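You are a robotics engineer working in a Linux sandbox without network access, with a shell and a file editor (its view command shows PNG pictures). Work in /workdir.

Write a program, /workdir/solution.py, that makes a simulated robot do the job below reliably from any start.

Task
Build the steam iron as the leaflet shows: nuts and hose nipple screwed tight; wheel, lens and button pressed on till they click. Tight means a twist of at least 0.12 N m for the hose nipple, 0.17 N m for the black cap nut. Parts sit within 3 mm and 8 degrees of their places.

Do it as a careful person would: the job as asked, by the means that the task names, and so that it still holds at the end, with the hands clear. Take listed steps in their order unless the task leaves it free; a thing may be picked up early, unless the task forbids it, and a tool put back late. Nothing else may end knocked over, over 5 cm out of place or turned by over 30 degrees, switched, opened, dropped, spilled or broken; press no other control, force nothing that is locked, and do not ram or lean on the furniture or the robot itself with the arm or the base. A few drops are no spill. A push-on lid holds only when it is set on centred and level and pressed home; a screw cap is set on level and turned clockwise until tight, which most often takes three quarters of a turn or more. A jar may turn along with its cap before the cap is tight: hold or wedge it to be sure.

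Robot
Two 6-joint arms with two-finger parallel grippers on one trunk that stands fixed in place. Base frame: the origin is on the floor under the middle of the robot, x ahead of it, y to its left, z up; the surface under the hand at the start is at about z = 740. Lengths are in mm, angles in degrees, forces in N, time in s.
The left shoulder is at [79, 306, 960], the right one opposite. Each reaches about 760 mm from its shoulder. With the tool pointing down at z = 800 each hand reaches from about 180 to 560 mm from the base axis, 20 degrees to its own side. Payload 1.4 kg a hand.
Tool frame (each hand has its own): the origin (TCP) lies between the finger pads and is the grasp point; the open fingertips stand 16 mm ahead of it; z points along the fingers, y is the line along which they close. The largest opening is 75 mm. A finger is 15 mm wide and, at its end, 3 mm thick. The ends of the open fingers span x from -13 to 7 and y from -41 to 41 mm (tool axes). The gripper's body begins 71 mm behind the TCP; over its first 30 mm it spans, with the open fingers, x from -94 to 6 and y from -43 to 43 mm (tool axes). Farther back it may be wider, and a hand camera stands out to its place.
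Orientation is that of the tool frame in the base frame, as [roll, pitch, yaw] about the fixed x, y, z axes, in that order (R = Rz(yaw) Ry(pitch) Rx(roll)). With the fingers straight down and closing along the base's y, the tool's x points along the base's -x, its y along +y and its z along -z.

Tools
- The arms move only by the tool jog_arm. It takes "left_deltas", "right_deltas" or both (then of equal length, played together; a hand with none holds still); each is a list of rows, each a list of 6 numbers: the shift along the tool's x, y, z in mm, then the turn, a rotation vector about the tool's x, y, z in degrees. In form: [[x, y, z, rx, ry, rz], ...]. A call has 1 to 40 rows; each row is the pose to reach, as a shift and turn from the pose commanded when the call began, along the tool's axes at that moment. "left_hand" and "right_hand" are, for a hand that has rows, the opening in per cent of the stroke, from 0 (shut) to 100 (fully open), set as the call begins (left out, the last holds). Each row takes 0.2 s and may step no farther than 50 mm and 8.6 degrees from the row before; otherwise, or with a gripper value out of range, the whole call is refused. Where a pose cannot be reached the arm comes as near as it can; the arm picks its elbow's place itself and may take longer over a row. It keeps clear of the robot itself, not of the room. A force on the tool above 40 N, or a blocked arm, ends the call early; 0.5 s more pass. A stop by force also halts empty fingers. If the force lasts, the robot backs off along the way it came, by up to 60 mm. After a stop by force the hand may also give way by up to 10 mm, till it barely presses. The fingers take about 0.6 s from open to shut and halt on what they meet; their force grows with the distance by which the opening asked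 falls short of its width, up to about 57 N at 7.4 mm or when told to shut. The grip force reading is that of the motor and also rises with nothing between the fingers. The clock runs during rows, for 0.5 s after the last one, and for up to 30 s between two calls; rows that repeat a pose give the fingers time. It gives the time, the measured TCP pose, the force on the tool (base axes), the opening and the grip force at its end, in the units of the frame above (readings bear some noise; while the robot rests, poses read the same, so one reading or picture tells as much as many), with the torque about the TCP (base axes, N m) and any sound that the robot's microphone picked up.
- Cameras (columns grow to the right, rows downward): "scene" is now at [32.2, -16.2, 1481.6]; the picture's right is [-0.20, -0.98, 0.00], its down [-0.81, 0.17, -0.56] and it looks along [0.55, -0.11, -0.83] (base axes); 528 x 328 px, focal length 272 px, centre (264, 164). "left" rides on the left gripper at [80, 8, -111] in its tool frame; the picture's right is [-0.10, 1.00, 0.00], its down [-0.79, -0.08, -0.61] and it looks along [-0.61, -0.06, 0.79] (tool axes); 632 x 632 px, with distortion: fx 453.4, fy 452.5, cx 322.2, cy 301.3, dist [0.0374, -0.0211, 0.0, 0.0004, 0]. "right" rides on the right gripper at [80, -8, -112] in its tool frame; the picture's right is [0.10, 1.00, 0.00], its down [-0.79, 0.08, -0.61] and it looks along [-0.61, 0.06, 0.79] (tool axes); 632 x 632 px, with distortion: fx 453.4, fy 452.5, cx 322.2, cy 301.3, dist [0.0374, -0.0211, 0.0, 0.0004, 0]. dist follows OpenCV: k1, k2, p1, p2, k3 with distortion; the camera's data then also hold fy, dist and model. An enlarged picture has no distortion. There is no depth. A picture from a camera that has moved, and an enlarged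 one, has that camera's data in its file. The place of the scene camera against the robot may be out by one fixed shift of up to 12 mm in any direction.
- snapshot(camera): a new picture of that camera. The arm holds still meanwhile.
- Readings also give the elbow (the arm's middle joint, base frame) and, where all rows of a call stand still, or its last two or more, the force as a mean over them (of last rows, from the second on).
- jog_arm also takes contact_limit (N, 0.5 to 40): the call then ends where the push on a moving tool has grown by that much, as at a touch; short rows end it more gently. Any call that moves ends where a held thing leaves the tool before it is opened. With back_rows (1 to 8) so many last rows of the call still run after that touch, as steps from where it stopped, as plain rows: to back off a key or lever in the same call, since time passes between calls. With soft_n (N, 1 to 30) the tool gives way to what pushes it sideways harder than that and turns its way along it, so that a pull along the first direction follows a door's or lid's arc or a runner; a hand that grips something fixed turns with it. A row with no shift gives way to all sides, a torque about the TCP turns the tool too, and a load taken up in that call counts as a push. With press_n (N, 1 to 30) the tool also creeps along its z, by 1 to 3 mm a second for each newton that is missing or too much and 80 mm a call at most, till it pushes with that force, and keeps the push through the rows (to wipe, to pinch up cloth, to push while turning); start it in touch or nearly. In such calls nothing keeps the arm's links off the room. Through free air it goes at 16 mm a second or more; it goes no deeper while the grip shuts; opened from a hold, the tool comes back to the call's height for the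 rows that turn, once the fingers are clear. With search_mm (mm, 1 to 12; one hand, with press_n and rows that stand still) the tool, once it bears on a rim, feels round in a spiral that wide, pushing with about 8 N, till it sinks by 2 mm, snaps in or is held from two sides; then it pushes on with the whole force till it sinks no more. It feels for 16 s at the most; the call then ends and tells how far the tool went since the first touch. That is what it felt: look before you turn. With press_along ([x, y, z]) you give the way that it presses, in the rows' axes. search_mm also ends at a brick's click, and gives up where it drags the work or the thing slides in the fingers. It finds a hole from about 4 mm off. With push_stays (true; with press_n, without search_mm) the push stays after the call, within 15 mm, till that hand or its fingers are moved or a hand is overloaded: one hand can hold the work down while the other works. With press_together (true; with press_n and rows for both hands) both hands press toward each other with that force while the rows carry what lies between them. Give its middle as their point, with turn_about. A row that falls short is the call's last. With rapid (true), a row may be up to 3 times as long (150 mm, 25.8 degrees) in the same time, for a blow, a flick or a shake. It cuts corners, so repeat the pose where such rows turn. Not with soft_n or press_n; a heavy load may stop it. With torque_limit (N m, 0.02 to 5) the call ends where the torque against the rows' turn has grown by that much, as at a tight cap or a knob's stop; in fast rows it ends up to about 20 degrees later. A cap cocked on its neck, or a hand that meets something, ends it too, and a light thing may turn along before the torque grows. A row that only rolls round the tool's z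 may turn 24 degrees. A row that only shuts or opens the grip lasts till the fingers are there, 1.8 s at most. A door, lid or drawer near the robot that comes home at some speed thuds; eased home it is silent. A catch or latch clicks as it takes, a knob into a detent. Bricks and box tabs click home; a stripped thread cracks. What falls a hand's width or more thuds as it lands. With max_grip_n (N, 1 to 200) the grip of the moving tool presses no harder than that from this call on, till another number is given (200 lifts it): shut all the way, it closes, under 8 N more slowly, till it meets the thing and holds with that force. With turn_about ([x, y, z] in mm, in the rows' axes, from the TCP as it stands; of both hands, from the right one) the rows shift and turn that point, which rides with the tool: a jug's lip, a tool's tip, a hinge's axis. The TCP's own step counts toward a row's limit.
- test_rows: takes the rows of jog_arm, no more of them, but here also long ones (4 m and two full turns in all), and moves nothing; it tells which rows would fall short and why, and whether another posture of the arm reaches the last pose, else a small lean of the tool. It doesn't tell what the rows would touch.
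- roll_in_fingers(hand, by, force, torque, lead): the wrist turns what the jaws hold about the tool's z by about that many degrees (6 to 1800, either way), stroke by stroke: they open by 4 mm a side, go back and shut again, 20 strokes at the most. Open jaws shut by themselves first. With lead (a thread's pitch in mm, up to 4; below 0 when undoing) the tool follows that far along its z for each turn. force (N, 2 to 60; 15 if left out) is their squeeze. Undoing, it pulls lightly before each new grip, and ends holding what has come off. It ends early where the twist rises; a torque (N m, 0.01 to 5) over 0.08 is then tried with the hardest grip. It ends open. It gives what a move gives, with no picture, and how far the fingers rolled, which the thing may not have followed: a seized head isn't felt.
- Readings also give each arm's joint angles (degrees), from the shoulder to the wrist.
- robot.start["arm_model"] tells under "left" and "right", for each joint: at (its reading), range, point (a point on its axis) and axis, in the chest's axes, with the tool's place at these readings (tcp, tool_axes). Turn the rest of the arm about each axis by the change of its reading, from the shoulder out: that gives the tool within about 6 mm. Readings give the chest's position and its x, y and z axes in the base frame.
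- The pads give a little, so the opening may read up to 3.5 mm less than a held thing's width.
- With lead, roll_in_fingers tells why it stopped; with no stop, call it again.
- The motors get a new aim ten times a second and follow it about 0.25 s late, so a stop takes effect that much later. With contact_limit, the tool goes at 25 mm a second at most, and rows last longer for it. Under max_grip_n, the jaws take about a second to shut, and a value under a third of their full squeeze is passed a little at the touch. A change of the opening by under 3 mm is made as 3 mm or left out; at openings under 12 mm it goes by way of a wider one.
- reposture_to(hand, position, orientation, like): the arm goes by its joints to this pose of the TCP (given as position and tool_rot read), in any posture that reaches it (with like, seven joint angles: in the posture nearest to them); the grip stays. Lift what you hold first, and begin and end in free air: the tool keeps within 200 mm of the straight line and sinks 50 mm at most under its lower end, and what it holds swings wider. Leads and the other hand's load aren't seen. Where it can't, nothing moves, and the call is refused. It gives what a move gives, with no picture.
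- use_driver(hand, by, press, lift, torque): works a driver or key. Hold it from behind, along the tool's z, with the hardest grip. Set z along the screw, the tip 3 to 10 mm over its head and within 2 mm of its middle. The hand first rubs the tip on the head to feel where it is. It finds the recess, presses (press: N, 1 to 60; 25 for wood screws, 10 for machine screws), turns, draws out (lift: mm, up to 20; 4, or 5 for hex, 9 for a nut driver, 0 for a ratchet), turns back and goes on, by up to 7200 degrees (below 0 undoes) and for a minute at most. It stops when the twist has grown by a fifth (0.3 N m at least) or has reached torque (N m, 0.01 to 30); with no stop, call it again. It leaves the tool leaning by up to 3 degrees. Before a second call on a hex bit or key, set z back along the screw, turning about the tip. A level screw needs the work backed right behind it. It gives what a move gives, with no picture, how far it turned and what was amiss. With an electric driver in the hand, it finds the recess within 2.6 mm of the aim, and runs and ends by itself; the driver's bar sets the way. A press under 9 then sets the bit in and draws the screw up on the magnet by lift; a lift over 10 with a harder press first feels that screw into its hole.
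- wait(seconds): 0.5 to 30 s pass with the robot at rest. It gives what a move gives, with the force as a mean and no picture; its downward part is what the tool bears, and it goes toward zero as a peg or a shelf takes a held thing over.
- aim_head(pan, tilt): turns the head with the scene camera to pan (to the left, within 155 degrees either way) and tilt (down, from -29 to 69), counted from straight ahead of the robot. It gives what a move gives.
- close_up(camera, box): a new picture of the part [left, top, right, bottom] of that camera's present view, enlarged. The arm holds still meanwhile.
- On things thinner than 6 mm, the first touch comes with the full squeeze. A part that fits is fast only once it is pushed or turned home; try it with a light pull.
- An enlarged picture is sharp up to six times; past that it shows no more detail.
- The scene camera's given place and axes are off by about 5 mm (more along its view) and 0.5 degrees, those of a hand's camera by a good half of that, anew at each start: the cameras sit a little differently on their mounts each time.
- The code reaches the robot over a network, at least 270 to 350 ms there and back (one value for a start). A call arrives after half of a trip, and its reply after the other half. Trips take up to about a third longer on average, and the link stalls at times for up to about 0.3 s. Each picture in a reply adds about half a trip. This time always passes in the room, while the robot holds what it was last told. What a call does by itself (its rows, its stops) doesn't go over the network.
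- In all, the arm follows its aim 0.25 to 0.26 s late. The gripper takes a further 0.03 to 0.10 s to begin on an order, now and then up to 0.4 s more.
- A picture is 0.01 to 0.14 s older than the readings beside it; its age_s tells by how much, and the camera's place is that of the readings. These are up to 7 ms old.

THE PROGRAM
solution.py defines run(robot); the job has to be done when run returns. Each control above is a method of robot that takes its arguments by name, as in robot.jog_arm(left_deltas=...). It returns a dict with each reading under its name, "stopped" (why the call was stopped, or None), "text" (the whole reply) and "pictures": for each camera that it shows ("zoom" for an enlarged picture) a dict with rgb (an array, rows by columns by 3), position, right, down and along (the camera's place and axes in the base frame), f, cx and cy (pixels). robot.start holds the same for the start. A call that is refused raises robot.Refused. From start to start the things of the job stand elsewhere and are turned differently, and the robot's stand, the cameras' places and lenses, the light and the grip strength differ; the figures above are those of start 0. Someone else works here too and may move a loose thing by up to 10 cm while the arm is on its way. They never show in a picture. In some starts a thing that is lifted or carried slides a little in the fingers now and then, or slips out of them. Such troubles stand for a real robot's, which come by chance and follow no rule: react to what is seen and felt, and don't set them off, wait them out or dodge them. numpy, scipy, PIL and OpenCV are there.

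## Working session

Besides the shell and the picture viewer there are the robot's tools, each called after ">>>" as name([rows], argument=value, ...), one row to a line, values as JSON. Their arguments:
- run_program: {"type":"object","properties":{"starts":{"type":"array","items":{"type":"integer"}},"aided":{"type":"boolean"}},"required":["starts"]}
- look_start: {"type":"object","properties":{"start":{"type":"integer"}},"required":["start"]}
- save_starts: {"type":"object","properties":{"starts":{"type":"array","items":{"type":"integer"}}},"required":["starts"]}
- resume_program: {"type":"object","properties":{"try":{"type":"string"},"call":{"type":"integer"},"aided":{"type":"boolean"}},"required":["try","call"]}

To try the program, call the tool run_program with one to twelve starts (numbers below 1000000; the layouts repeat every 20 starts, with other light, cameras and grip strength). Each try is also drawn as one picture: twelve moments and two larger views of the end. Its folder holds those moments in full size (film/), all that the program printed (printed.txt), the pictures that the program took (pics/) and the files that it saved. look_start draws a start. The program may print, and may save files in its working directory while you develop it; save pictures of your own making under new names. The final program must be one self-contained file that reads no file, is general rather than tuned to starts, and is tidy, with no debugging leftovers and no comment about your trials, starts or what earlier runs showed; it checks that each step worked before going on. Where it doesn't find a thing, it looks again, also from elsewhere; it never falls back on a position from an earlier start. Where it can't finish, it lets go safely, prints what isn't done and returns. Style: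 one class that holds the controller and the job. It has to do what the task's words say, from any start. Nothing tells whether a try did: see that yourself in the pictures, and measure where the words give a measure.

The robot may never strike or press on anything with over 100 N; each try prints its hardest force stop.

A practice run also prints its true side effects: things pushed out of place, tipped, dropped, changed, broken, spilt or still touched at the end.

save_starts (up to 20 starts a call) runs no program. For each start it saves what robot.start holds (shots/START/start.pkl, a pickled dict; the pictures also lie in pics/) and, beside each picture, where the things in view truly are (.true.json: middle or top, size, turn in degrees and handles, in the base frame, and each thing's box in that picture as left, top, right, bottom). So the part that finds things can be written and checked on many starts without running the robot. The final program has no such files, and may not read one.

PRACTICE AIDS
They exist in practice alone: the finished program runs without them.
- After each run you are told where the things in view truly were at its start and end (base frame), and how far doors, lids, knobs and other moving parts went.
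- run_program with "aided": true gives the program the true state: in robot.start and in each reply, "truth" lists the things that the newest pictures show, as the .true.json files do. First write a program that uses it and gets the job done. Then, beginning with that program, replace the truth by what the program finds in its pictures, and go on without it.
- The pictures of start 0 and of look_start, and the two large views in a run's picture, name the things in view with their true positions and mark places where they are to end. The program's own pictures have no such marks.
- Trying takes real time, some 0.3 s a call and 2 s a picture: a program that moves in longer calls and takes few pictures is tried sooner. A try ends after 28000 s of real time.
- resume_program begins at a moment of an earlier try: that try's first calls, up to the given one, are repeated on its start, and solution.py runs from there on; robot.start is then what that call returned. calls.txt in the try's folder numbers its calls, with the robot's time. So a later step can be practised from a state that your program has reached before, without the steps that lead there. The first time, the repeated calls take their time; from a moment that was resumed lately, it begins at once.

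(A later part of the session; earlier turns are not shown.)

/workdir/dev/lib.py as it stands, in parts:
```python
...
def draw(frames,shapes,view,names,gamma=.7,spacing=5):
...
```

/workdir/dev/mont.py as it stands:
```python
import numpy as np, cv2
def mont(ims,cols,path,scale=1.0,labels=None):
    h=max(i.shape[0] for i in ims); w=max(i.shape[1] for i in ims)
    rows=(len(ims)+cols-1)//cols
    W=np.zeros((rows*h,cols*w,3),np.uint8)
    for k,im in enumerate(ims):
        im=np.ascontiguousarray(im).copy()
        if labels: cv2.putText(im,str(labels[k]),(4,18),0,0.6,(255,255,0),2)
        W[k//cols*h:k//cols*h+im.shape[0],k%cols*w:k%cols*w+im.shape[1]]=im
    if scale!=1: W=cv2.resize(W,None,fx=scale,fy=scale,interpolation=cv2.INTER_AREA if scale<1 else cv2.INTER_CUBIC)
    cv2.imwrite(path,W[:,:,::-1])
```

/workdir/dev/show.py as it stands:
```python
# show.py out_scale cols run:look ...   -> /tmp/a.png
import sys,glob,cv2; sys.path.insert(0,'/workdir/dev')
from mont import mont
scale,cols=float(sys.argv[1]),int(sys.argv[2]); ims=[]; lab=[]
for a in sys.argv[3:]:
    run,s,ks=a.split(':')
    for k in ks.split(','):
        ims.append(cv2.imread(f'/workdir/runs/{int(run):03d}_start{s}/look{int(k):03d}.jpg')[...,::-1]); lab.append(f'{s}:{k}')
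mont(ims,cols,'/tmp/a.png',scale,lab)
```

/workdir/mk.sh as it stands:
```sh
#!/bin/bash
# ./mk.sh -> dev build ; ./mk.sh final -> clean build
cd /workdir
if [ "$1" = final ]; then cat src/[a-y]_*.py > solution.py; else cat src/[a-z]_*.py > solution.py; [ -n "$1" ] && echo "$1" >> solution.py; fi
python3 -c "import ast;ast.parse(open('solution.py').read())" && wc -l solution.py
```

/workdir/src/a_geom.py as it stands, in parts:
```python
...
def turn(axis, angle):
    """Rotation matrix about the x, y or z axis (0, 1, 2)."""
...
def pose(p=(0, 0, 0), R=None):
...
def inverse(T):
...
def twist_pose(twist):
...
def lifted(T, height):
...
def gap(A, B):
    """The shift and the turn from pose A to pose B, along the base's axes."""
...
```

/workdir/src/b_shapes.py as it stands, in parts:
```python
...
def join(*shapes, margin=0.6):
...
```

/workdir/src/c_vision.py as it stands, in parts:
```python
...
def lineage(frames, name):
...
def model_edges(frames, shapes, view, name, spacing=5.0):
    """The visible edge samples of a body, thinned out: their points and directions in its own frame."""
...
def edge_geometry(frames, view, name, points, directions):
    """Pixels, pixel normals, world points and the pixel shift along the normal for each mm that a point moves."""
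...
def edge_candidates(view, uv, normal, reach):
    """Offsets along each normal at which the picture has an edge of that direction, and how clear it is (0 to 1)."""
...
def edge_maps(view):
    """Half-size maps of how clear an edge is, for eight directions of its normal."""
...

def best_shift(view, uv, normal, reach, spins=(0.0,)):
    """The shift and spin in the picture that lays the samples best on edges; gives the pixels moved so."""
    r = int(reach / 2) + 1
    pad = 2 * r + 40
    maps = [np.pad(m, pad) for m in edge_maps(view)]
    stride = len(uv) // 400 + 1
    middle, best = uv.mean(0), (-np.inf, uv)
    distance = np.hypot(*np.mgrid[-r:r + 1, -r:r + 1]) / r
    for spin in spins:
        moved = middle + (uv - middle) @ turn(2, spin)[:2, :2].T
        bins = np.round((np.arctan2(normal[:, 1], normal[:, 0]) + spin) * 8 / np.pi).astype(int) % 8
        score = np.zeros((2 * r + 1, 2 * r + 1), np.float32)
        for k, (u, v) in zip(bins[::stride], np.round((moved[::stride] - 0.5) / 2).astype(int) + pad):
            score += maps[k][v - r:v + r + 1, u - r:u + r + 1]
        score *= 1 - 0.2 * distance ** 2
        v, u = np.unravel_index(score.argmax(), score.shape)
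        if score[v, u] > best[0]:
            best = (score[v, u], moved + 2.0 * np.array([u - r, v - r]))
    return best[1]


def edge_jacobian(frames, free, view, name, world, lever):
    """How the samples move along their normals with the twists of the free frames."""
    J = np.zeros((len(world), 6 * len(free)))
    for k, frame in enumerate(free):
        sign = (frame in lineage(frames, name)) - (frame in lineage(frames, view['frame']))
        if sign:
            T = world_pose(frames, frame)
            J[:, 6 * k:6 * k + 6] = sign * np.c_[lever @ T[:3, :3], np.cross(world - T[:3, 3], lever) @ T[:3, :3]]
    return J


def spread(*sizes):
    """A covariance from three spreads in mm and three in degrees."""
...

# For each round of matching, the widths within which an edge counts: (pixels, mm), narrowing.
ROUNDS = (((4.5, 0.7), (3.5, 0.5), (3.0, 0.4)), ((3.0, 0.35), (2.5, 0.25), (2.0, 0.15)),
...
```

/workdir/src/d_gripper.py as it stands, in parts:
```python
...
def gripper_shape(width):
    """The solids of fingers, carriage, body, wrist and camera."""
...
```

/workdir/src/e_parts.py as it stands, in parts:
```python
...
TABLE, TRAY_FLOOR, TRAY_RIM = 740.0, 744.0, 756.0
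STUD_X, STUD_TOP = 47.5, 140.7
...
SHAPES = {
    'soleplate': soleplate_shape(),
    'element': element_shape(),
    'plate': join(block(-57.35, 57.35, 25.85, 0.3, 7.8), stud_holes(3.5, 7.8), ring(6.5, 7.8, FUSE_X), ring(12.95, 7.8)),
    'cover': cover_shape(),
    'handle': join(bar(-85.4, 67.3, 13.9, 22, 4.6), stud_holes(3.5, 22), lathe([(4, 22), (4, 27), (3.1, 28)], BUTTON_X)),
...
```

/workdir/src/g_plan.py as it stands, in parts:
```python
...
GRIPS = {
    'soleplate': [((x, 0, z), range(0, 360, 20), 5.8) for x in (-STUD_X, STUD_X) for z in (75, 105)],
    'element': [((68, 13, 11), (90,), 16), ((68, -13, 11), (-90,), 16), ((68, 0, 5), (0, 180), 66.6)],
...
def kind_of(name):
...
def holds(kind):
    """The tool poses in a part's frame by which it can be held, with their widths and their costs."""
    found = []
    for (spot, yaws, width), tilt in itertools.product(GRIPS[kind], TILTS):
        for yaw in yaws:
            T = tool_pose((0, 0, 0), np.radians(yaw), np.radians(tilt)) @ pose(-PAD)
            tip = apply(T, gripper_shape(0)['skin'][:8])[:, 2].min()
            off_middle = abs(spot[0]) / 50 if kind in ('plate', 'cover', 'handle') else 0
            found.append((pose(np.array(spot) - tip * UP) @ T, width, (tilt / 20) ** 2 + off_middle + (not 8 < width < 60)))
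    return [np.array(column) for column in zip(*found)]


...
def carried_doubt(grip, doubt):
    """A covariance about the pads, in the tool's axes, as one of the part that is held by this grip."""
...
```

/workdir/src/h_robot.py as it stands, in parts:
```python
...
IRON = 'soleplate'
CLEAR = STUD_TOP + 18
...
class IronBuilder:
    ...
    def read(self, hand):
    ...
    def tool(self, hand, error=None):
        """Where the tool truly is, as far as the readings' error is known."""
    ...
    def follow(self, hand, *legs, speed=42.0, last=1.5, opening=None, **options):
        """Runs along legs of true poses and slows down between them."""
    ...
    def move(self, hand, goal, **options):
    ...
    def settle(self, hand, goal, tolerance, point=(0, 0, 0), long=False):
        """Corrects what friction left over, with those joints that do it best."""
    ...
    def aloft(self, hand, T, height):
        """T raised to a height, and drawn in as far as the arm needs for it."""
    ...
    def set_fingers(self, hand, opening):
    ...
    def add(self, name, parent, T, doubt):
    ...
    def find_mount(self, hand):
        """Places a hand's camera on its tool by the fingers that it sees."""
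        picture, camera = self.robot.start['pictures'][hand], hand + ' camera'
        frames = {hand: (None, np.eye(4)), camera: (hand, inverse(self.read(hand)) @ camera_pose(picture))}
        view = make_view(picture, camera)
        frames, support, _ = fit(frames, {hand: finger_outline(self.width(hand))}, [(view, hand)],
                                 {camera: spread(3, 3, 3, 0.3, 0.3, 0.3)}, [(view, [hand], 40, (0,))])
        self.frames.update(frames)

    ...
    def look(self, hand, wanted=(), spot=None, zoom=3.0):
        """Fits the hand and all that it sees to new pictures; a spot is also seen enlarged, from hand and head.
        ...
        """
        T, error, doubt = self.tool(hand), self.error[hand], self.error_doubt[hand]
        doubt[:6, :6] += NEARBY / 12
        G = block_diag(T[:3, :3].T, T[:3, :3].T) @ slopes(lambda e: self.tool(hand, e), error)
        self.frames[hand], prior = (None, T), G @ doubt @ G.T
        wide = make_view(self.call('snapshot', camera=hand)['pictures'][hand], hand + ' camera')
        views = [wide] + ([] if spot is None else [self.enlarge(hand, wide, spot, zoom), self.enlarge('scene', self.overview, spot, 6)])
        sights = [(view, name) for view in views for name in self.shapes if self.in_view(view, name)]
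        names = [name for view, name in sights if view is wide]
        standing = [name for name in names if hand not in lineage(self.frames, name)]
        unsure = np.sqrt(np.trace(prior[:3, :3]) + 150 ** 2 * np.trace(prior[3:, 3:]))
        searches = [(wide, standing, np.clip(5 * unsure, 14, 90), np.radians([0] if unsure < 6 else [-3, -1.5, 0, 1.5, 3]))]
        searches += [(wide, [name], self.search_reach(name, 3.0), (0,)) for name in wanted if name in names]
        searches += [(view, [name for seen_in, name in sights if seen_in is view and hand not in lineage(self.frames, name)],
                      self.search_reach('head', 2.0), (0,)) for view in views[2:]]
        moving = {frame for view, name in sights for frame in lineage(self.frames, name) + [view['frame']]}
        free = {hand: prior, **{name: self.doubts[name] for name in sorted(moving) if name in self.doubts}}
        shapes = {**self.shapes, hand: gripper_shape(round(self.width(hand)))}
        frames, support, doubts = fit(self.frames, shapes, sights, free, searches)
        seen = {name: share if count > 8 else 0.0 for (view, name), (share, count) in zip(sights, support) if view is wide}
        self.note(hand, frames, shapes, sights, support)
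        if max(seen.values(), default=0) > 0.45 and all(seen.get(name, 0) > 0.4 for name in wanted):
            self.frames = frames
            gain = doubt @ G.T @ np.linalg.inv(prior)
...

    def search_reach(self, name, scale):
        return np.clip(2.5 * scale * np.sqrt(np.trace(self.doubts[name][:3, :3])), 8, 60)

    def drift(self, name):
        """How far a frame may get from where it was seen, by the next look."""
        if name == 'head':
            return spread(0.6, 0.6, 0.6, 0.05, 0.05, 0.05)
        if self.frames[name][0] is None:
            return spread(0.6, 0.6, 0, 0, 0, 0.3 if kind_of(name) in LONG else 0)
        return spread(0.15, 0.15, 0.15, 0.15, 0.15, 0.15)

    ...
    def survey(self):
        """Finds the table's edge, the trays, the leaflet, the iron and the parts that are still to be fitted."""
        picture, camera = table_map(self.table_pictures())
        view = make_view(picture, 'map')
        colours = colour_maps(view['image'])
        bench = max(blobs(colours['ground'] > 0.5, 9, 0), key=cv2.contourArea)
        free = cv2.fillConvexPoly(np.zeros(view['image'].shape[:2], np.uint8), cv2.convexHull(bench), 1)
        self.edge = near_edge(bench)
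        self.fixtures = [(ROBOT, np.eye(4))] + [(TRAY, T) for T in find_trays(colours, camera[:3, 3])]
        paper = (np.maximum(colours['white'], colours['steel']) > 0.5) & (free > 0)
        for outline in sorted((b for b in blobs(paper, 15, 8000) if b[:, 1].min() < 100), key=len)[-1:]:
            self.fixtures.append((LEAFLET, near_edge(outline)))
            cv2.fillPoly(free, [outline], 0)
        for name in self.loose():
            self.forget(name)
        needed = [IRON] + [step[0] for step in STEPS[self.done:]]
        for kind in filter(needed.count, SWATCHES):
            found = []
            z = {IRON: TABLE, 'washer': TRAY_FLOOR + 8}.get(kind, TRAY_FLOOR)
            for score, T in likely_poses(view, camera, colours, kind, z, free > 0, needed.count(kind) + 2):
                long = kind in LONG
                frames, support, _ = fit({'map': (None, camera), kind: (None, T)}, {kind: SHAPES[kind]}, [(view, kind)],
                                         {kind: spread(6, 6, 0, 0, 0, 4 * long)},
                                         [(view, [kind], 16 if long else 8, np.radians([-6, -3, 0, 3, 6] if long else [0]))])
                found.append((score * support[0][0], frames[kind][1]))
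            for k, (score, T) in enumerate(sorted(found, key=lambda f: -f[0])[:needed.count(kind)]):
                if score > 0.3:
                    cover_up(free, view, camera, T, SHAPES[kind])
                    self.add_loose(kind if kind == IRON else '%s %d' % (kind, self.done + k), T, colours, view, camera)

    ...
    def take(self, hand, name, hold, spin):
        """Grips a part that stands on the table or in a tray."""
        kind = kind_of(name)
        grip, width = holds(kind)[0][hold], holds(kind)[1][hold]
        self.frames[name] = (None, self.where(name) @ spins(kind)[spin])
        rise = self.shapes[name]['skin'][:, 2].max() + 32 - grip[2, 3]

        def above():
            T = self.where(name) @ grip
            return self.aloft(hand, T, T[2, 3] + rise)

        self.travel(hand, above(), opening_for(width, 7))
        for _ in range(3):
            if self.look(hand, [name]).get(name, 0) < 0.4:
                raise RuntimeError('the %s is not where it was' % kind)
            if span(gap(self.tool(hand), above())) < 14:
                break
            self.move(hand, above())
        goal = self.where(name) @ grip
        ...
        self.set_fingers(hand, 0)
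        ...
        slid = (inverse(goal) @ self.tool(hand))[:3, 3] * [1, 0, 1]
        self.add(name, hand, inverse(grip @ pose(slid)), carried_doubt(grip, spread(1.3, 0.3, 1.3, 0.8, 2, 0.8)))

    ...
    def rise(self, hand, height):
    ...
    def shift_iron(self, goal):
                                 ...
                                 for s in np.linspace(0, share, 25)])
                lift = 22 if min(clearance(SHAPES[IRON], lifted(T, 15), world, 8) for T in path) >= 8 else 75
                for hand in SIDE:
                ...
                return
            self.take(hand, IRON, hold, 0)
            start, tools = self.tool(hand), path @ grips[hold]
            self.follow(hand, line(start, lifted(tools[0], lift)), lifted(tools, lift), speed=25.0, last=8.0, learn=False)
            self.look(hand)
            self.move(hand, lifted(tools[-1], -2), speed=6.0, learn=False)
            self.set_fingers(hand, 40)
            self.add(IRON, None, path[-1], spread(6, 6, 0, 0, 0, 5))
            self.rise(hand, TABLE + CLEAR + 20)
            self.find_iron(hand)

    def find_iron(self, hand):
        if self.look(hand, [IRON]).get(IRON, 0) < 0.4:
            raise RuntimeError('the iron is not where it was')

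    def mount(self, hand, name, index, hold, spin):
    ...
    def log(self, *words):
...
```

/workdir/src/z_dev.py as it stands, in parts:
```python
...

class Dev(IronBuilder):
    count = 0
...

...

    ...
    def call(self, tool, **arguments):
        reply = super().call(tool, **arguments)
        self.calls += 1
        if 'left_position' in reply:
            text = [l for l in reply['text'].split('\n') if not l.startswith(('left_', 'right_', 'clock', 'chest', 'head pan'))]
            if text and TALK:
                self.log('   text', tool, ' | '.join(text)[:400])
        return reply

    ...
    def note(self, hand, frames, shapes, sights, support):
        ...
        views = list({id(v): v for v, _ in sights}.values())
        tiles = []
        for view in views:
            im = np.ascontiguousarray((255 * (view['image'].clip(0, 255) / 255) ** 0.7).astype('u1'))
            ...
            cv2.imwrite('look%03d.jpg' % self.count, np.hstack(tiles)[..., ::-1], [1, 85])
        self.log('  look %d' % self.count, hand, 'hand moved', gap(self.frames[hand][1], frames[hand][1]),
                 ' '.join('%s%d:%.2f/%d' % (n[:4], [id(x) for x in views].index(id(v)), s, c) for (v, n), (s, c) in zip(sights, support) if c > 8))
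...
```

```bash
cd /workdir && python3 - <<'EOF'
p='src/c_vision.py'; s=open(p).read()
i=s.index("def best_shift("); j=s.index("def edge_jacobian")
s=s[:i]+'''def best_shift(view, uv, normal, reach, spins=(0.0,)):
    """The shift and spin in the picture that lays the samples best on edges; gives the score and the pixels moved so."""
    r = int(reach / 2) + 1
    pad = 2 * r + 60
    maps = [np.pad(m, pad) for m in edge_maps(view)]
    stride = len(uv) // 400 + 1
    middle, best = uv.mean(0), (-np.inf, uv)
    distance = np.hypot(*np.mgrid[-r:r + 1, -r:r + 1]) / r
    for spin in spins:
        moved = middle + (uv - middle) @ turn(2, spin)[:2, :2].T
        bins = np.round((np.arctan2(normal[:, 1], normal[:, 0]) + spin) * 8 / np.pi).astype(int) % 8
        score = np.zeros((2 * r + 1, 2 * r + 1), np.float32)
        for k, (u, v) in zip(bins[::stride], np.round((moved[::stride] - 0.5) / 2).astype(int) + pad):
            score += maps[k][v - r:v + r + 1, u - r:u + r + 1]
        score *= (1 - 0.2 * distance ** 2) / len(bins[::stride])
        v, u = np.unravel_index(score.argmax(), score.shape)
        if score[v, u] > best[0]:
            best = (score[v, u], moved + 2.0 * np.array([u - r, v - r]))
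    return best


'''+s[j:]
i=s.index("# For each round of matching")
s=s[:i]+'''# The widths within which an edge counts, in pixels and in mm, narrowing from round to round.
ROUNDS = ((6.0, 0.8), (3.5, 0.5), (2.0, 0.2), (1.2, 0.08))


def fit(frames, shapes, sights, free, searches=()):
    """Moves the free frames so that the bodies' edges lie on those of the pictures.

    sights lists (view, body); free maps a frame to the covariance of its present pose, in its own axes;
    searches lists (view, bodies) that are first matched as a whole, one after the other, as far as they are unsure.
    Gives the new frames, the share and number of samples on an edge for each sight, and the new covariances.
    """
    start, frames = frames, dict(frames)
    prior = block_diag(*(np.linalg.inv(doubt) for doubt in free.values()))
    state, doubt = np.zeros(len(prior)), np.linalg.inv(prior)

    def solve(rows):
        H, g = prior, -prior @ state
        for J, target, weight in rows:
            H = H + J.T @ (J * weight[:, None])
            g = g + J.T @ (target * weight)
        return np.linalg.solve(H, g), np.linalg.inv(H)

    def advance(step):
        state[:] += step
        for k, frame in enumerate(free):
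            frames[frame] = (start[frame][0], start[frame][1] @ twist_pose(state[6 * k:6 * k + 6]))

    def linearise(view, name, edges):
        uv, normal, world, lever = edge_geometry(frames, view, name, *edges)
        return uv, normal, edge_jacobian(frames, free, view, name, world, lever), np.linalg.norm(lever, axis=1)

    goals = {}
    for view, names in searches:
        seen = [(name, model_edges(frames, shapes, view, name)) for name in names]
        if sum(len(edges[0]) for _, edges in seen) <= 12:
            continue
        uv, normal, J, _ = map(np.concatenate, zip(*(linearise(view, name, edges) for name, edges in seen)))
        arm = uv - uv.mean(0)
        plane = np.c_[normal, arm[:, 0] * normal[:, 1] - arm[:, 1] * normal[:, 0]]
        moves = np.linalg.solve(plane.T @ plane + np.diag([1, 1, 1e4]), plane.T @ J)
        unsure = 3 * np.sqrt(np.diag(moves @ doubt @ moves.T))
        spins = np.arange(-6, 7) / np.linalg.norm(arm, axis=1).max() * 4
        score, moved = best_shift(view, uv, normal, np.clip(unsure[:2].max(), 8, 130), spins[np.abs(spins) <= unsure[2]])
        if score < 0.05:
            continue
        for (name, edges), goal in zip(seen, np.split(moved, np.cumsum([len(edges[0]) for _, edges in seen]))):
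            goals[id(view), name] = (view, name, edges, goal, min(20 / len(uv), 0.5) / (1 if len(names) == 1 else 10))
        for _ in range(2):
            rows = []
            for seen_in, name, edges, goal, weight in goals.values():
                uv, normal, J, scale = linearise(seen_in, name, edges)
                rows.append((J, ((goal - uv) * normal).sum(1), weight / (9 + scale ** 2)))
            step, doubt = solve(rows)
            advance(step)

    for pixels, mm in ROUNDS:
        seen = [model_edges(frames, shapes, view, name) for view, name in sights]
        for _ in range(4):
            found = []
            for (view, name), edges in zip(sights, seen):
                uv, normal, J, scale = linearise(view, name, edges)
                width = np.hypot(pixels, mm * scale)
                candidates = edge_candidates(view, uv, normal, int(2.5 * width.max()) + 2) if len(uv) else (J, J)
                found.append((J, *candidates, width, scale))
            step = np.zeros(len(state))
            for _ in range(3):
                rows, support = [], []
                for J, offsets, clarity, width, scale in found:
                    match = clarity * np.exp(-0.5 * ((offsets - (J @ step)[:, None]) / width[:, None]) ** 2)
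                    total = match.sum(1)
                    share = total / (total + 0.12)
                    target = (match * offsets).sum(1) / np.maximum(total, 1e-9)
                    rows.append((J, target, share / (0.4 * width ** 2 + (0.2 * scale) ** 2)))
                    support.append((float(share.mean()) if len(share) else 0.0, len(share)))
                step, doubt = solve(rows)
            advance(step)
            if all(np.abs(J @ step / width).max(initial=0) < 0.3 for J, _, _, width, _ in found):
                break
    return frames, support, {frame: doubt[6 * k:6 * k + 6, 6 * k:6 * k + 6] for k, frame in enumerate(free)}
'''
open(p,'w').write(s)

p='src/h_robot.py'; s=open(p).read()
s=s.replace("[(view, [hand], 40, (0,))])","[(view, [hand])])")
i=s.index("        names = [name for view, name in sights if view is wide]"); j=s.index("        moving = {frame")
s=s[:i]+'''        searches = []
        for view in views:
            names = sorted((name for seen_in, name in sights if seen_in is view), key=lambda name: -len(self.shapes[name]['skin']))
            searches += [(view, [name for name in names if hand not in lineage(self.frames, name)])]
            searches += [(view, [name]) for name in names if view is wide and self.frames[name][0] != IRON]
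'''+s[j:]
i=s.index("    def search_reach"); j=s.index("    def drift")
s=s[:i]+s[j:]
s=s.replace('''                                         {kind: spread(6, 6, 0, 0, 0, 4 * long)},
                                         [(view, [kind], 16 if long else 8, np.radians([-6, -3, 0, 3, 6] if long else [0]))])''','''                                         {kind: spread(5, 5, 0, 0, 0, 4) if long else spread(3, 3, 0, 0, 0, 0)}, [(view, [kind])])''')
# soleplate handling
i=s.index("            self.take(hand, IRON, hold, 0)"); j=s.index("    def find_iron")
s=s[:i]+'''            self.take(hand, IRON, hold, 0)
            start, tools = self.tool(hand), path @ grips[hold]
            self.move(hand, lifted(tools[0], lift), speed=14.0)
            self.settle(hand, lifted(tools[0], lift), 4.0)
            self.follow(hand, lifted(tools, lift), speed=25.0)
            self.look(hand)
            self.move(hand, self.aloft(hand, path[-1] @ inverse(self.frames[IRON][1]), 0), speed=6.0, learn=False)
            self.set_fingers(hand, 40)
            self.add(IRON, None, path[-1], spread(8, 8, 0, 0, 0, 6))
            self.rise(hand, TABLE + CLEAR + 20)
            if self.look(hand, [IRON]).get(IRON, 0) < 0.4:
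                self.survey()

'''+s[j:]
s=s.replace("lift = 22 if min(","lift = 30 if min(").replace("(STUD_X, STUD_X)","(STUD_X, STUD_X)")
s=s.replace("self.add(name, hand, inverse(grip @ pose(slid)), carried_doubt(grip, spread(1.3, 0.3, 1.3, 0.8, 2, 0.8)))",
"self.add(name, hand, inverse(grip @ pose(slid)), carried_doubt(grip, spread(1.3, 0.3, 3, 2, 3, 5) if name == IRON else spread(1.3, 0.3, 1.3, 0.8, 2, 0.8)))")
open(p,'w').write(s)

p='src/g_plan.py'; s=open(p).read()
s=s.replace("range(0, 360, 20), 5.8) for x in (-STUD_X, STUD_X) for z in (75, 105)]","range(0, 360, 15), 5.8) for x in (-STUD_X, STUD_X) for z in (70, 100)]")
s=s.replace("""            found.append((pose(np.array(spot)""","""            if kind == 'soleplate':
                off_middle = 8 * np.cos(np.radians(yaw)) ** 2 + spot[2] / 60
            found.append((pose(np.array(spot)""")
open(p,'w').write(s)

p='src/z_dev.py'; s=open(p).read()
s=s.replace("class Dev(IronBuilder):","""_make_view, _fit = make_view, fit
LAST = {}


def make_view(picture, frame):
    return dict(_make_view(picture, frame), source={k: v for k, v in picture.items() if k != 'rgb'})


def fit(frames, shapes, sights, free, searches=()):
    LAST.update(frames=frames, sights=sights, free=free, searches=searches, time=time.time())
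    return _fit(frames, shapes, sights, free, searches)


class Dev(IronBuilder):
    pictures = 0""")
s=s.replace("""        self.calls += 1
""","""        self.calls += 1
        for picture in reply.get('pictures', {}).values():
            picture['index'] = self.pictures
            self.pictures += 1
""")
s=s.replace("'clock', 'chest', 'head pan'))]","'clock', 'chest', 'head pan', 'left joints allow', 'right joints allow'))]")
s=s.replace("""        tiles = []
""","""        tiles, ids, spent = [], [id(v) for v in views], time.time() - LAST['time']
        pickle.dump(dict(frames=LAST['frames'], free=LAST['free'], hand=hand, width=self.width(hand), names=list(self.shapes), fitted=frames,
                         views=[(v['source'], v['frame']) for v in views], sights=[(ids.index(id(v)), n) for v, n in sights],
                         searches=[(ids.index(id(v)), n) for v, n in LAST['searches'] if id(v) in ids]), open('look%03d.pkl' % self.count, 'wb'))
""")
s=s.replace("self.log('  look %d' % self.count, hand,","self.log('  look %d' % self.count, '%.1fs' % spent, hand,")
open(p,'w').write(s)
EOF
cat > dev/replay.py <<'EOF'
from lib import *
def load(run,s,k):
    d=f'/workdir/runs/{int(run):03d}_start{s}'; L=pickle.load(open(f'{d}/look{int(k):03d}.pkl','rb'))
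    files=[f for f in sorted(glob.glob(d+'/pics/*.png'),key=lambda f:int(f.split('/')[-1].split('_')[0])) if not f.split('/')[-1].startswith('000_')]
    V=[make_view(dict(src,rgb=cv2.imread(files[src['index']])[...,::-1]),fr) for src,fr in L['views']]
    shapes={n:SHAPES[kind_of(n)] for n in L['names']}; shapes[L['hand']]=gripper_shape(round(L['width']))
    return dict(L,V=V,shapes=shapes,sights=[(V[i],n) for i,n in L['sights']],searches=[(V[i],n) for i,n in L['searches']])
def refit(L): return fit(L['frames'],L['shapes'],L['sights'],L['free'],L['searches'])
def tile(L,frames): 
    ims=[draw(frames,L['shapes'],v,[n for w,n in L['sights'] if w is v]) for v in L['V']]
    return np.hstack([np.pad(i,((0,max(632-i.shape[0],0)),(0,0),(0,0)))[:632] for i in ims])
def deg(g): return np.r_[g[:3],np.degrees(g[3:])]
if __name__=='__main__':
    ims=[];lab=[]
    for a in sys.argv[3:]:
        run,s,ks=a.split(':')
        for k in ks.split(','):
            L=load(run,s,k); t=time.time(); fr,su,_=refit(L); h=L['hand']
            print(s,k,'%.1fs'%(time.time()-t),deg(gap(L['frames'][h][1],fr[h][1])),' '.join('%s:%.2f/%d'%(n[:4],a,c) for (v,n),(a,c) in zip(L['sights'],su) if c>8))
            ims.append(tile(L,fr)); lab.append(f'{s}:{k}')
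    mont(ims,int(sys.argv[2]),'/tmp/a.png',float(sys.argv[1]),lab)
EOF
./mk.sh; python3 dev/offline.py 6 | cut -c1-200
```

```text
1543 solution.py
6 19 edge 373.0 [ 585. -109.] -138.0 -> [427. -20.] -75.0 t 2.6 12.8
    elem:infL0/0 plat:3.4L-13/30 fuse:6.4L13/0 ther:infL0/0 spac:0.8L13/0 spac:3.9L-24/30 cove:infL0/20 whee:0.9L-13/0 lens:0.7L0/0 nipp:2.4R13/0 post:0.5R-13/0 post:0.2R0/0 hand:3.0R-13/0 wash:1.8R-1
```

>>> run_program(starts=[1,15])

```text
start 1: the program ran to its end; ended at 528 s after 256 calls; force stops 0; side effects: press cover is still touched; picture: runs/009_start1/film.png
truly, at the start (base frame, mm): soleplate middle [348.0, -3.0, 811.0], turned -11.0 degrees; heating element middle [459.0, 340.0, 755.0], turned -82.0 degrees; pressure plate middle [367.0, 338.0, 748.0], turned -82.0 degrees; thermostat middle [501.0, 235.0, 767.0], turned -69.0 degrees; thermal fuse middle [394.0, 224.0, 754.0], turned -82.0 degrees; steel cover middle [446.0, -254.0, 771.0], turned -84.0 degrees; cork handle middle [334.0, -241.0, 758.0], turned -84.0 degrees; white spacer middle [293.0, 376.0, 752.0], turned -82.0 degrees; handle post middle [248.0, -194.0, 766.0], turned -84.0 degrees; washer middle [249.0, -320.0, 753.0], turned -84.0 degrees; white spacer middle [238.0, 369.0, 752.0], turned -82.0 degrees; handle post middle [255.0, -254.0, 766.0], turned -84.0 degrees; washer middle [255.0, -372.0, 753.0], turned -84.0 degrees; black cap nut middle [245.0, 294.0, 753.0], turned 98.0 degrees; black cap nut middle [255.0, 220.0, 753.0], turned 98.0 degrees; thermostat wheel middle [326.0, 209.0, 751.0], turned 98.0 degrees
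truly, at the end (base frame, mm): soleplate middle [300.0, 23.0, 811.0], turned -106.0 degrees; heating element middle [297.0, 10.0, 765.0], turned -106.0 degrees; pressure plate middle [297.0, 11.0, 767.0], turned -106.0 degrees; thermostat middle [296.0, 11.0, 786.0], turned -65.0 degrees; thermal fuse middle [303.0, 36.0, 776.0], turned -173.0 degrees; steel cover middle [302.0, 16.0, 922.0], turned -107.0 degrees; cork handle middle [334.0, -241.0, 758.0], turned -84.0 degrees; white spacer middle [284.0, -36.0, 779.0], turned -137.0 degrees; handle post middle [248.0, -194.0, 766.0], turned -84.0 degrees; washer middle [249.0, -320.0, 753.0], turned -84.0 degrees; white spacer middle [310.0, 56.0, 779.0], turned -81.0 degrees; handle post middle [255.0, -254.0, 766.0], turned -84.0 degrees; black cap nut middle [246.0, 294.0, 753.0], turned 98.0 degrees; black cap nut middle [255.0, 220.0, 753.0], turned 98.0 degrees; thermostat wheel middle [326.0, 209.0, 751.0], turned 98.0 degrees; hose nipple middle [342.0, -362.0, 758.0], turned 96.0 degrees
FAILED at step 6 RuntimeError('the iron or the cover is not where it was')

start 15: the program ran to its end; ended at 416 s after 202 calls; force stops 0; side effects: none; picture: runs/009_start15/film.png
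truly, at the start (base frame, mm): soleplate middle [363.0, -16.0, 811.0], turned -65.0 degrees; heating element middle [483.0, 408.0, 755.0], turned -86.0 degrees; pressure plate middle [371.0, 391.0, 748.0], turned -85.0 degrees; thermal fuse middle [393.0, 275.0, 754.0], turned -85.0 degrees; steel cover middle [475.0, -295.0, 771.0], turned -88.0 degrees; cork handle middle [364.0, -273.0, 758.0], turned -88.0 degrees; handle post middle [282.0, -220.0, 766.0], turned -88.0 degrees; handle post middle [284.0, -280.0, 766.0], turned -88.0 degrees; black cap nut middle [248.0, 353.0, 753.0], turned 95.0 degrees; black cap nut middle [254.0, 279.0, 753.0], turned 95.0 degrees; thermostat wheel middle [323.0, 264.0, 751.0], turned 95.0 degrees; yellow lamp lens middle [308.0, 328.0, 750.0], turned 95.0 degrees; hose nipple middle [363.0, -395.0, 758.0], turned 92.0 degrees; iron cover tray middle [390.0, -302.0, 748.0], turned -88.0 degrees; iron element tray middle [367.0, 348.0, 748.0], turned -85.0 degrees; iron leaflet middle [670.0, 0.0, 873.0], turned -90.0 degrees
truly, at the end (base frame, mm): soleplate middle [295.0, 45.0, 811.0], turned -90.0 degrees; heating element middle [295.0, 31.0, 765.0], turned -90.0 degrees; pressure plate middle [295.0, 33.0, 767.0], turned -91.0 degrees; thermostat middle [294.0, 33.0, 786.0], turned -17.0 degrees; thermal fuse middle [294.0, 58.0, 774.0], turned -167.0 degrees; steel cover middle [475.0, -295.0, 771.0], turned -88.0 degrees; cork handle middle [364.0, -273.0, 758.0], turned -88.0 degrees; white spacer middle [300.0, 433.0, 752.0], turned -85.0 degrees; handle post middle [282.0, -220.0, 766.0], turned -88.0 degrees; white spacer middle [229.0, 403.0, 752.0], turned -86.0 degrees; handle post middle [284.0, -280.0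, 766.0], turned -88.0 degrees; black cap nut middle [248.0, 353.0, 753.0], turned 95.0 degrees; black cap nut middle [254.0, 279.0, 753.0], turned 95.0 degrees; thermostat wheel middle [323.0, 264.0, 751.0], turned 95.0 degrees; yellow lamp lens middle [308.0, 328.0, 750.0], turned 95.0 degrees; hose nipple middle [363.0, -395.0, 758.0], turned 92.0 degrees
FAILED at step 4 RuntimeError('the spacer is not where it was')
```

```bash
cd /workdir && grep -v drive runs/009_start1/log.txt | cut -c1-250 | head -120
```

```text
  10.2 c16 station [365.34  -8.9 ] -10.53 -> [292.95  -0.07] -105.04 edge 197.99 8.36
  36.2 c18   look 1 0.4s right hand moved [ 4.37 -6.86 -4.03  0.09 -0.81 -1.2 ] sole0:0.78/448 plat0:0.79/35 ther0:0.62/18 whee0:0.84/40
  64.5 c30   look 2 0.2s right hand moved [-0.33  1.69 -0.49  0.02  0.03  0.23] sole0:0.78/509 cove0:0.75/19 ther0:0.76/20
  64.5 c30      load moved [-1.76  1.6  -1.12  1.37 -0.61 -1.9 ]
  71.1 c34   look 3 0.4s right hand moved [-0.99  1.26  0.56 -0.16 -0.11 -0.31] sole0:0.79/417 cove0:0.73/105 hand0:0.83/11 elem0:0.67/32 ther0:0.60/77 whee0:0.77/117 fuse0:0.65/55
  71.1 c34 way element 0 1.67 left 14 0 0
  85.5 c37   look 4 0.3s left hand moved [ 4.23 -5.78  4.86  1.57 -1.87  1.54] plat0:0.58/82 elem0:0.76/299 ther0:0.72/130 whee0:0.55/9 fuse0:0.69/84
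  88.7 c39   look 5 0.3s left hand moved [ 0.22 -1.63 -0.29  0.29 -0.32 -0.03] plat0:0.60/103 elem0:0.77/316 ther0:0.66/132 whee0:0.68/34 fuse0:0.60/31
 103.5 c45   look 6 0.4s left hand moved [ 3.83  2.02 -7.   -0.08 -0.21  0.1 ] sole0:0.77/152 cove0:0.71/37 elem0:0.72/382 post0:0.76/38 post0:0.75/33 wash0:0.63/20 wash0:0.74/26
 103.5 c45      load moved [ 0.73 -1.2   0.3  -0.32 -0.35 -0.82]
 103.5 c46   look 7 0.4s left hand moved [ 0.11 -0.02 -0.17 -0.06  0.03 -0.03] sole0:0.77/152 cove0:0.73/38 elem0:0.72/381 post0:0.74/38 post0:0.76/33 wash0:0.64/20 wash0:0.73/26
 103.5 c46      load moved [-0.01  0.01 -0.02 -0.04 -0.01  0.03]
 125.5 c58   look 8 0.7s left hand moved [ 0.26  0.99 -0.96  0.06  0.13 -0.18] sole0:0.69/401 elem0:0.76/364 sole1:0.68/381 elem1:0.72/612 sole2:0.54/390 elem2:0.60/235
 125.5 c58      load moved [ 0.26  0.05  0.45  0.49  0.41 -0.29]
 125.5 c58 hover element 2.24
 140.2 c67   look 9 0.6s left hand moved [-0.15  0.34  0.51  0.24  0.01  0.16] sole0:0.69/399 elem0:0.75/365 sole1:0.65/380 elem1:0.71/612 sole2:0.54/337 elem2:0.57/241
 140.2 c67      load moved [ 0.02 -0.01  0.07  0.15  0.   -0.04]
 140.2 c67 hover element 1.43
 144.1 c71   look 10 0.6s left hand moved [ 0.12  0.14  0.61  0.09 -0.01  0.04] sole0:0.70/399 elem0:0.76/364 post0:0.85/13 sole1:0.64/376 elem1:0.71/611 sole2:0.53/335 elem2:0.58/232
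 144.1 c71      load moved [-0.02 -0.01  0.01  0.07  0.    0.01]
 144.1 c71 hover element 0.29
 148.5 c72 entered element [ 0.53 -0.56 -0.1   0.02 -0.12 -0.1 ] [0.6, -0.7, 1.4]
 150.0 c73 seated element [ 0.72  0.17 -0.48 -0.08 -0.09 -0.01] [-0.4, 0.1, 4.0]
 154.2 c76   look 11 0.4s left hand moved [-1.05 -0.6  -0.56 -0.06  0.01 -0.12] sole0:0.81/172 cove0:0.70/78 hand0:0.82/17 elem0:0.75/177 post0:0.73/36 post0:0.78/38 wash0:0.70/23 wash0:0.74/25
 154.2 c76 check element 0.75 [-0.38  1.39  0.59  5.7  -0.17  0.88]
 154.2 c76 way plate 0 2.94 left 18 0 0
 161.2 c78   look 12 0.6s left hand moved [ 1.22 -1.41  2.41 -0.34 -0.44  0.44] sole0:0.73/25 plat0:0.83/262 whee0:0.73/60 nut 0:0.70/51 spac0:0.70/75 butt0:0.84/74 fuse0:0.59/61
 178.5 c85   look 13 0.4s left hand moved [-0.42  1.23 -1.85  0.18 -0.02  0.09] sole0:0.85/81 cove0:0.71/104 plat0:0.72/350 elem0:0.85/29 post0:0.75/24 wash0:0.57/20 wash0:0.54/13
 178.5 c85      load moved [-0.41 -1.63  0.92 -0.26  0.25 -0.17]
 178.5 c86   look 14 0.4s left hand moved [ 0.01 -0.02 -0.06 -0.03 -0.02 -0.01] sole0:0.88/81 cove0:0.70/104 plat0:0.72/350 elem0:0.86/29 post0:0.74/24 wash0:0.61/20 wash0:0.51/14
 178.5 c86      load moved [-0.   -0.    0.   -0.01 -0.02 -0.  ]
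 195.3 c96   look 15 0.8s left hand moved [-1.1  -0.23 -2.03 -0.25 -0.41 -0.36] sole0:0.79/49 cove0:0.69/141 plat0:0.73/351 elem0:0.85/29 post0:0.72/20 wash0:0.55/19 wash0:0.65/13 plat1:0.79/432 post1:0.78/35 wash1:0.73/32 wash1:0.67/20 sole2:0.80/21
 195.3 c96      load moved [-0.04 -0.03 -0.15 -0.6   0.14 -0.02]
 195.3 c96 hover plate 2.61
 212.1 c106   look 16 0.7s left hand moved [-0.39 -0.05  0.76  0.25 -0.06  0.02] sole0:0.80/53 cove0:0.71/139 plat0:0.71/351 elem0:0.87/21 post0:0.76/19 wash0:0.60/20 wash0:0.43/14 plat1:0.78/431 post1:0.76/33 wash1:0.71/32 wash1:0.69/21 sole2:0.78/2
 212.1 c106      load moved [ 0.02 -0.01 -0.02 -0.44  0.1   0.03]
 212.1 c106 hover plate 0.82
 229.2 c116   look 17 0.7s left hand moved [-0.12  0.06  0.84  0.05  0.01 -0.03] sole0:0.80/50 cove0:0.70/132 plat0:0.72/351 elem0:0.87/20 post0:0.72/21 wash0:0.57/20 wash0:0.49/14 plat1:0.77/431 post1:0.77/37 wash1:0.71/31 wash1:0.60/21 sole2:0.77/2
 229.2 c116      load moved [-0.   -0.   -0.   -0.    0.02  0.  ]
 229.2 c116 hover plate 0.34
 233.8 c117 entered plate [-0.76  0.46 -1.11  0.02  0.26  0.11] [-0.5, 0.0, -0.2]
 237.2 c118 seated plate [-1.26  1.32 -1.7   0.18  0.1   0.14] [0.2, -1.1, 1.4]
 241.1 c121   look 18 0.4s left hand moved [0.61 0.94 0.51 0.02 0.34 0.15] sole0:0.82/200 cove0:0.72/161 plat0:0.73/121 hand0:0.86/9 elem0:0.68/142 post0:0.72/32 post0:0.76/35 wash0:0.63/19 wash0:0.51/16
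 241.1 c121 check plate 0.73 [ 1.14 -0.07  0.81  0.3  -6.26 -0.11]
 241.1 c121 way fuse 0 0.65 left 0 0 3
 249.6 c123   look 19 0.1s left hand moved [-0.67 -1.4   3.64 -0.26 -0.01  0.17] whee0:0.68/33 lens0:0.83/24 fuse0:0.74/87
 262.7 c128   look 20 0.5s left hand moved [ 0.49  0.58 -2.07  0.02 -0.31 -0.08] sole0:0.75/257 cove0:0.49/27 plat0:0.68/227 elem0:0.63/211 post0:0.72/32 post0:0.69/38 fuse0:0.68/88 wash0:0.73/22 wash0:0.53/19
 262.7 c128      load moved [-0.67  1.11  0.53  0.83  0.12  0.  ]
 262.7 c129   look 21 0.5s left hand moved [ 0.01  0.05  0.05 -0.01 -0.01 -0.03] sole0:0.76/254 cove0:0.53/29 plat0:0.69/229 elem0:0.65/212 post0:0.74/32 post0:0.69/38 fuse0:0.67/89 wash0:0.73/22 wash0:0.58/19
 262.7 c129      load moved [-0.03  0.07  0.12  0.05 -0.04 -0.  ]
 276.3 c137   look 22 1.0s left hand moved [ 0.85 -0.21 -0.21  0.27 -0.05 -0.01] sole0:0.75/411 plat0:0.54/270 elem0:0.74/132 post0:0.85/30 fuse0:0.70/82 sole1:0.74/230 plat1:0.69/326 elem1:0.78/84 fuse1:0.72/209 sole2:0.75/280 plat2:0.59/241 elem2:0
 276.3 c137      load moved [-0.34  0.83  1.74 -0.61 -0.25 -0.  ]
 276.3 c137 hover fuse 1.45
 293.4 c147   look 23 1.0s left hand moved [-0.48  0.03 -0.58  0.21 -0.06 -0.13] sole0:0.74/417 plat0:0.53/268 elem0:0.64/227 post0:0.85/30 fuse0:0.70/85 sole1:0.72/224 plat1:0.68/319 elem1:0.66/92 fuse1:0.72/216 sole2:0.75/273 plat2:0.60/238 elem2:0
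 293.4 c147      load moved [-0.04  0.02  0.11 -0.08  0.04  0.  ]
 293.4 c147 hover fuse 0.54
 298.3 c148 entered fuse [-0.45  0.71  4.63 -0.12 -0.09 -0.  ] [-2.3, 0.7, 6.3]
 316.1 c149    text jog_arm the left tool went since the first touch: [0.1, 0.2, -4.0]
 316.1 c149 search clock: 316.1
left_position: [304.6, 35.7, 791.7]
left_tool_rot: [-177.0, -1.0, 117.3]
left_ft_force: [-0.4, 1.4, 12.0]
left_mean force: [-0.65, 0.08, 10.6]
left_ft_torque: [-0.05, -0.01, 0.05]
left_gripper_width: 10.7
left_gripper_force: 56.0
left_joint angles: [47.8, 40.9, 0.0, 93.5, 47.3, 87.4, -14.9]
left_elbow: [188.9, 157.1, 1160.0]
right_position: [131.2, -577.2, 962.8]
right_tool_rot: [179.4, 1.0, 111.4]
right_ft_force: [0.9, -0.1, 0.4]
right_mean force: [0.35, -0.76, 0.0]
right_ft_torque: [0.04, 0.03, -0.01]
right_gripper_width: 40.0
right_gripper_force: 0.2
right_joint angles: [-75.0, 11.8, 0.0, 95.2, 72.0, 89.3, -6.4]
right_elbow: [79.0, -371.9, 1218.1]
left joints allow a turn about the tool's z of: [100.0, -140.0]
the left tool went since the first touch: [0.1, 0.2, -4.0]
chest position: [-0.2, 0.3, 960.0]
chest axes: [[1.0, 0.0, 0.0001], [0.0, 1.0, 0.0], [-0.0001, 0.0, 1.0]]
head pan, tilt: [-0.1, 58.1] [-1.26 -0.28  1.79  0.17  0.05 -0.7 ]
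 317.2 c150 resync [-1.26 -0.18  2.87  0.17  0.05 -0.6 ]
 318.7 c151 seated fuse [ 0.14  0.92  2.18  0.16  0.05 -0.2 ] [2.2, -2.9, 5.8]
 322.7 c154   look 24 0.6s left hand moved [-0.94 -0.4   0.23 -0.32  0.14 -0.08] sole0:0.76/260 cove0:0.61/73 plat0:0.67/218 elem0:0.70/211 post0:0.72/32 post0:0.69/38 fuse0:0.79/40 wash0:0.70/22 wash0:0.71/19
 322.7 c154 check fuse 0.79 [0.08 0.63 1.14 0.08 0.38 0.  ]
 322.7 c154 way thermostat 0 1.40 left 7 23 8
 329.5 c156   look 25 0.1s left hand moved [-1.45 -0.44 -0.12 -0.2   0.26 -0.01] ther0:0.69/129
 343.6 c162   look 26 0.4s left hand moved [-1.53  1.15 -0.78  0.38 -0.14  0.03] sole0:0.76/212 cove0:0.71/83 plat0:0.68/207 hand0:0.70/49 elem0:0.79/176 ther0:0.62/127 whee0:0.78/97 fuse0:0.79/33
 343.6 c162      load moved [-1.54 -0.62 -0.57 -0.46  0.42 -0.  ]
 343.6 c163   look 27 0.4s left hand moved [-0.07  0.06 -0.12 -0.01 -0.01 -0.01] sole0:0.74/211 cove0:0.71/83 plat0:0.68/207 hand0:0.75/49 elem0:0.80/162 ther0:0.65/127 whee0:0.78/97 fuse0:0.80/33
 343.6 c163      load moved [ 0.    0.02  0.02  0.07 -0.02  0.  ]
 352.5 c169   look 28 0.7s left hand moved [ 1.3  -0.39 -0.76  0.11  0.07 -0.09] sole0:0.75/454 plat0:0.60/279 elem0:0.84/216 ther0:0.69/128 fuse0:0.61/58 sole1:0.83/83 plat1:0.78/337 elem1:0.87/48 ther1:0.77/297 fuse1:0.80/160 sole2:0.78/304 plat2:0
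 352.5 c169      load moved [-0.37 -0.2   1.22 -0.1  -0.38  0.  ]
 352.5 c169 hover thermostat 1.66
 361.0 c175   look 29 0.7s left hand moved [ 0.13  0.27 -0.08  0.12 -0.    0.05] sole0:0.74/452 plat0:0.61/276 elem0:0.83/224 ther0:0.67/128 fuse0:0.61/58 sole1:0.84/92 plat1:0.80/355 elem1:0.86/55 ther1:0.78/297 fuse1:0.79/160 sole2:0.80/291 plat2:0
 361.0 c175      load moved [-0.06  0.03  0.17  0.02 -0.04 -0.  ]
 361.0 c175 hover thermostat 0.52
 365.6 c176 entered thermostat [-0.9   0.1  -0.56  0.23  0.14 -0.3 ] [-0.3, 0.5, 4.4]
 367.1 c177 seated thermostat [0.51 1.11 1.75 0.13 0.02 0.31] [5.7, -5.8, 3.2]
 371.3 c180   look 30 0.3s left hand moved [-0.56 -0.43  0.34 -0.14 -0.17 -0.04] sole0:0.73/254 cove0:0.77/32 plat0:0.69/212 elem0:0.83/179 ther0:0.73/65 whee0:0.73/81 fuse0:0.78/42
 371.3 c180 check thermostat 0.73 [ 0.03 -0.65  0.1  -1.13 -0.9   0.  ]
 371.3 c180 way spacer 1 0.51 left 1 0 11
 377.9 c182   look 31 0.1s left hand moved [ 2.81  1.39 -0.2  -0.16  0.14  0.18] nut 0:0.66/119 spac0:0.70/43 lens0:0.84/42 butt0:0.77/69
 391.9 c188   look 32 0.4s left hand moved [ 0.28  0.76  0.25  0.38 -0.09  0.33] sole0:0.87/117 plat0:0.76/136 elem0:0.82/100 ther0:0.79/59 nut 0:0.79/54 nut 0:0.75/51 spac0:0.64/23 spac0:0.64/39 butt0:0.72/35 fuse0:0.84/38
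 391.9 c188      load moved [ 0.18  0.54 -1.66 -0.08  0.18  0.  ]
 391.9 c189   look 33 0.4s left hand moved [ 0.13 -0.06  0.15 -0.04  0.03 -0.02] sole0:0.87/117 plat0:0.76/137 elem0:0.83/97 ther0:0.79/58 nut 0:0.78/54 nut 0:0.75/51 spac0:0.51/23 spac0:0.65/39 butt0:0.72/35 fuse0:0.84/38
 391.9 c189      load moved [ 0.09  0.14 -0.48 -0.02  0.14  0.  ]
 405.8 c198   look 34 0.8s left hand moved [-0.04 -0.18  0.42 -0.06  0.02  0.03] sole0:0.87/115 plat0:0.75/144 elem0:0.84/98 ther0:0.81/60 nut 0:0.76/54 nut 0:0.74/51 spac0:0.64/39 butt0:0.71/27 fuse0:0.83/39 sole1:0.85/157 plat1:0.75/146 elem1:0.87/
 405.8 c198      load moved [ 0.08 -0.04 -0.31 -0.28 -0.02  0.  ]
 405.8 c198 hover spacer 0.77
 410.4 c199 entered spacer [-0.22 -0.47 -1.46  0.15  0.04 -0.12] [1.8, 0.0, 3.2]
 414.1 c200 seated spacer [0.71 0.49 0.13 0.25 0.2  0.33] [0.6, -0.8, 5.5]
 418.0 c203   look 35 0.4s left hand moved [-0.14 -0.14 -0.13 -0.02  0.06 -0.09] sole0:0.84/135 plat0:0.74/129 elem0:0.83/96 ther0:0.83/57 nut 0:0.76/53 nut 0:0.77/50 spac0:0.71/22 spac0:0.83/16 fuse0:0.85/38
 418.0 c203 check spacer 0.83 [ 0.55  0.14  0.15 -0.1   1.04 -0.  ]
 418.0 c203 way spacer 0 0.84 left 1 2 9
 424.6 c205   look 36 0.1s left hand moved [0.72 0.58 1.38 0.11 0.55 0.03] spac0:0.76/44 butt0:0.74/73
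 436.4 c210   look 37 0.5s left hand moved [ 1.23  0.67 -1.66  0.11 -0.36  0.14] sole0:0.74/217 cove0:0.71/65 plat0:0.71/174 hand0:0.74/106 elem0:0.83/178 ther0:0.76/60 whee0:0.75/69 spac0:0.72/46 spac0:0.78/20 fuse0:0.77/38
 436.4 c210      load moved [-0.93 -0.26 -0.66  0.24 -0.05  0.  ]
 436.4 c211   look 38 0.4s left hand moved [ 0.11 -0.05  0.03 -0.01  0.04 -0.01] sole0:0.74/217 cove0:0.70/65 plat0:0.73/174 hand0:0.75/107 elem0:0.83/149 ther0:0.74/60 whee0:0.74/69 spac0:0.72/45 spac0:0.78/20 fuse0:0.77/38
```

```bash
cd /workdir && grep -v drive runs/009_start1/log.txt | cut -c1-200 | tail -32 | head -22; python3 dev/show.py 0.75 4 9:1:11,18,20,30,42,43,44,45
```

```text
 444.8 c217      load moved [ 0.11 -0.09 -0.22  0.09  0.09  0.  ]
 444.8 c217 hover spacer 2.03
 449.1 c221   look 40 1.0s left hand moved [-0.91 -0.42 -1.09  0.05  0.14 -0.23] sole0:0.79/220 cove0:0.75/41 plat0:0.70/170 hand0:0.80/101 elem0:0.82/150 ther0:0.70/60 whee0:0.74/58 spac0:0.73/44 spa
 449.1 c221      load moved [ 0.01 -0.01  0.03  0.   -0.03 -0.  ]
 449.1 c221 hover spacer 1.55
 466.3 c231   look 41 0.9s left hand moved [ 1.18 -0.32  0.38 -0.05 -0.21  0.2 ] sole0:0.78/229 cove0:0.71/44 plat0:0.70/186 hand0:0.79/101 elem0:0.82/156 ther0:0.73/62 whee0:0.74/54 spac0:0.74/44 spa
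 466.3 c231      load moved [ 0.   -0.02  0.05 -0.07 -0.08 -0.  ]
 466.3 c231 hover spacer 2.29
 483.5 c241   look 42 0.9s left hand moved [-0.07  0.11  0.25  0.02 -0.03  0.01] sole0:0.77/223 cove0:0.55/62 plat0:0.69/178 hand0:0.77/102 elem0:0.82/151 ther0:0.70/62 whee0:0.73/53 spac0:0.73/44 spa
 483.5 c241      load moved [ 0.01 -0.    0.01 -0.07 -0.06 -0.  ]
 483.5 c241 hover spacer 0.38
 488.5 c242 entered spacer [ 0.83 -0.37  2.74 -0.1   0.04 -0.01] [0.8, -0.7, 4.8]
 492.1 c243 seated spacer [ 0.22 -0.38 -0.05 -0.23  0.09  0.02] [0.5, 0.1, 2.9]
 496.5 c246   look 43 0.4s left hand moved [-0.01  0.24 -0.04 -0.14 -0.05  0.03] sole0:0.78/211 cove0:0.70/64 plat0:0.78/164 hand0:0.75/105 elem0:0.82/159 ther0:0.65/44 whee0:0.75/76 spac0:0.88/16 spa
 496.5 c246 check spacer 0.88 [ 0.14  0.18  0.88 -0.09  0.36  0.  ]
 496.5 c246 way cover 0 2.17 right 19 0 0
 511.2 c249   look 44 0.5s right hand moved [ 5.04  1.73  4.4   0.53 -0.14 -0.06] sole0:0.73/22 cove0:0.78/429 hand0:0.74/146 post0:0.86/18
 526.4 c255   look 45 0.3s right hand moved [0. 0. 0. 0. 0. 0.] cove0:0.78/573
 526.4 c255      load moved [-0.52 -0.93  0.51 -0.32  0.24 -1.22]
 526.4 c256   look 46 0.3s right hand moved [0. 0. 0. 0. 0. 0.] cove0:0.78/574
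 526.4 c256      load moved [-0.53 -0.95  0.53 -0.33  0.24 -1.21]
 526.4 c256 Traceback (most recent call last):
```

View /tmp/a.png

```text
read_image /tmp/a.png failed: ret.returncode=1, ret.stderr=b'convert: the picture is 5376x948 pixels; each side may be at most 4096\n'
```

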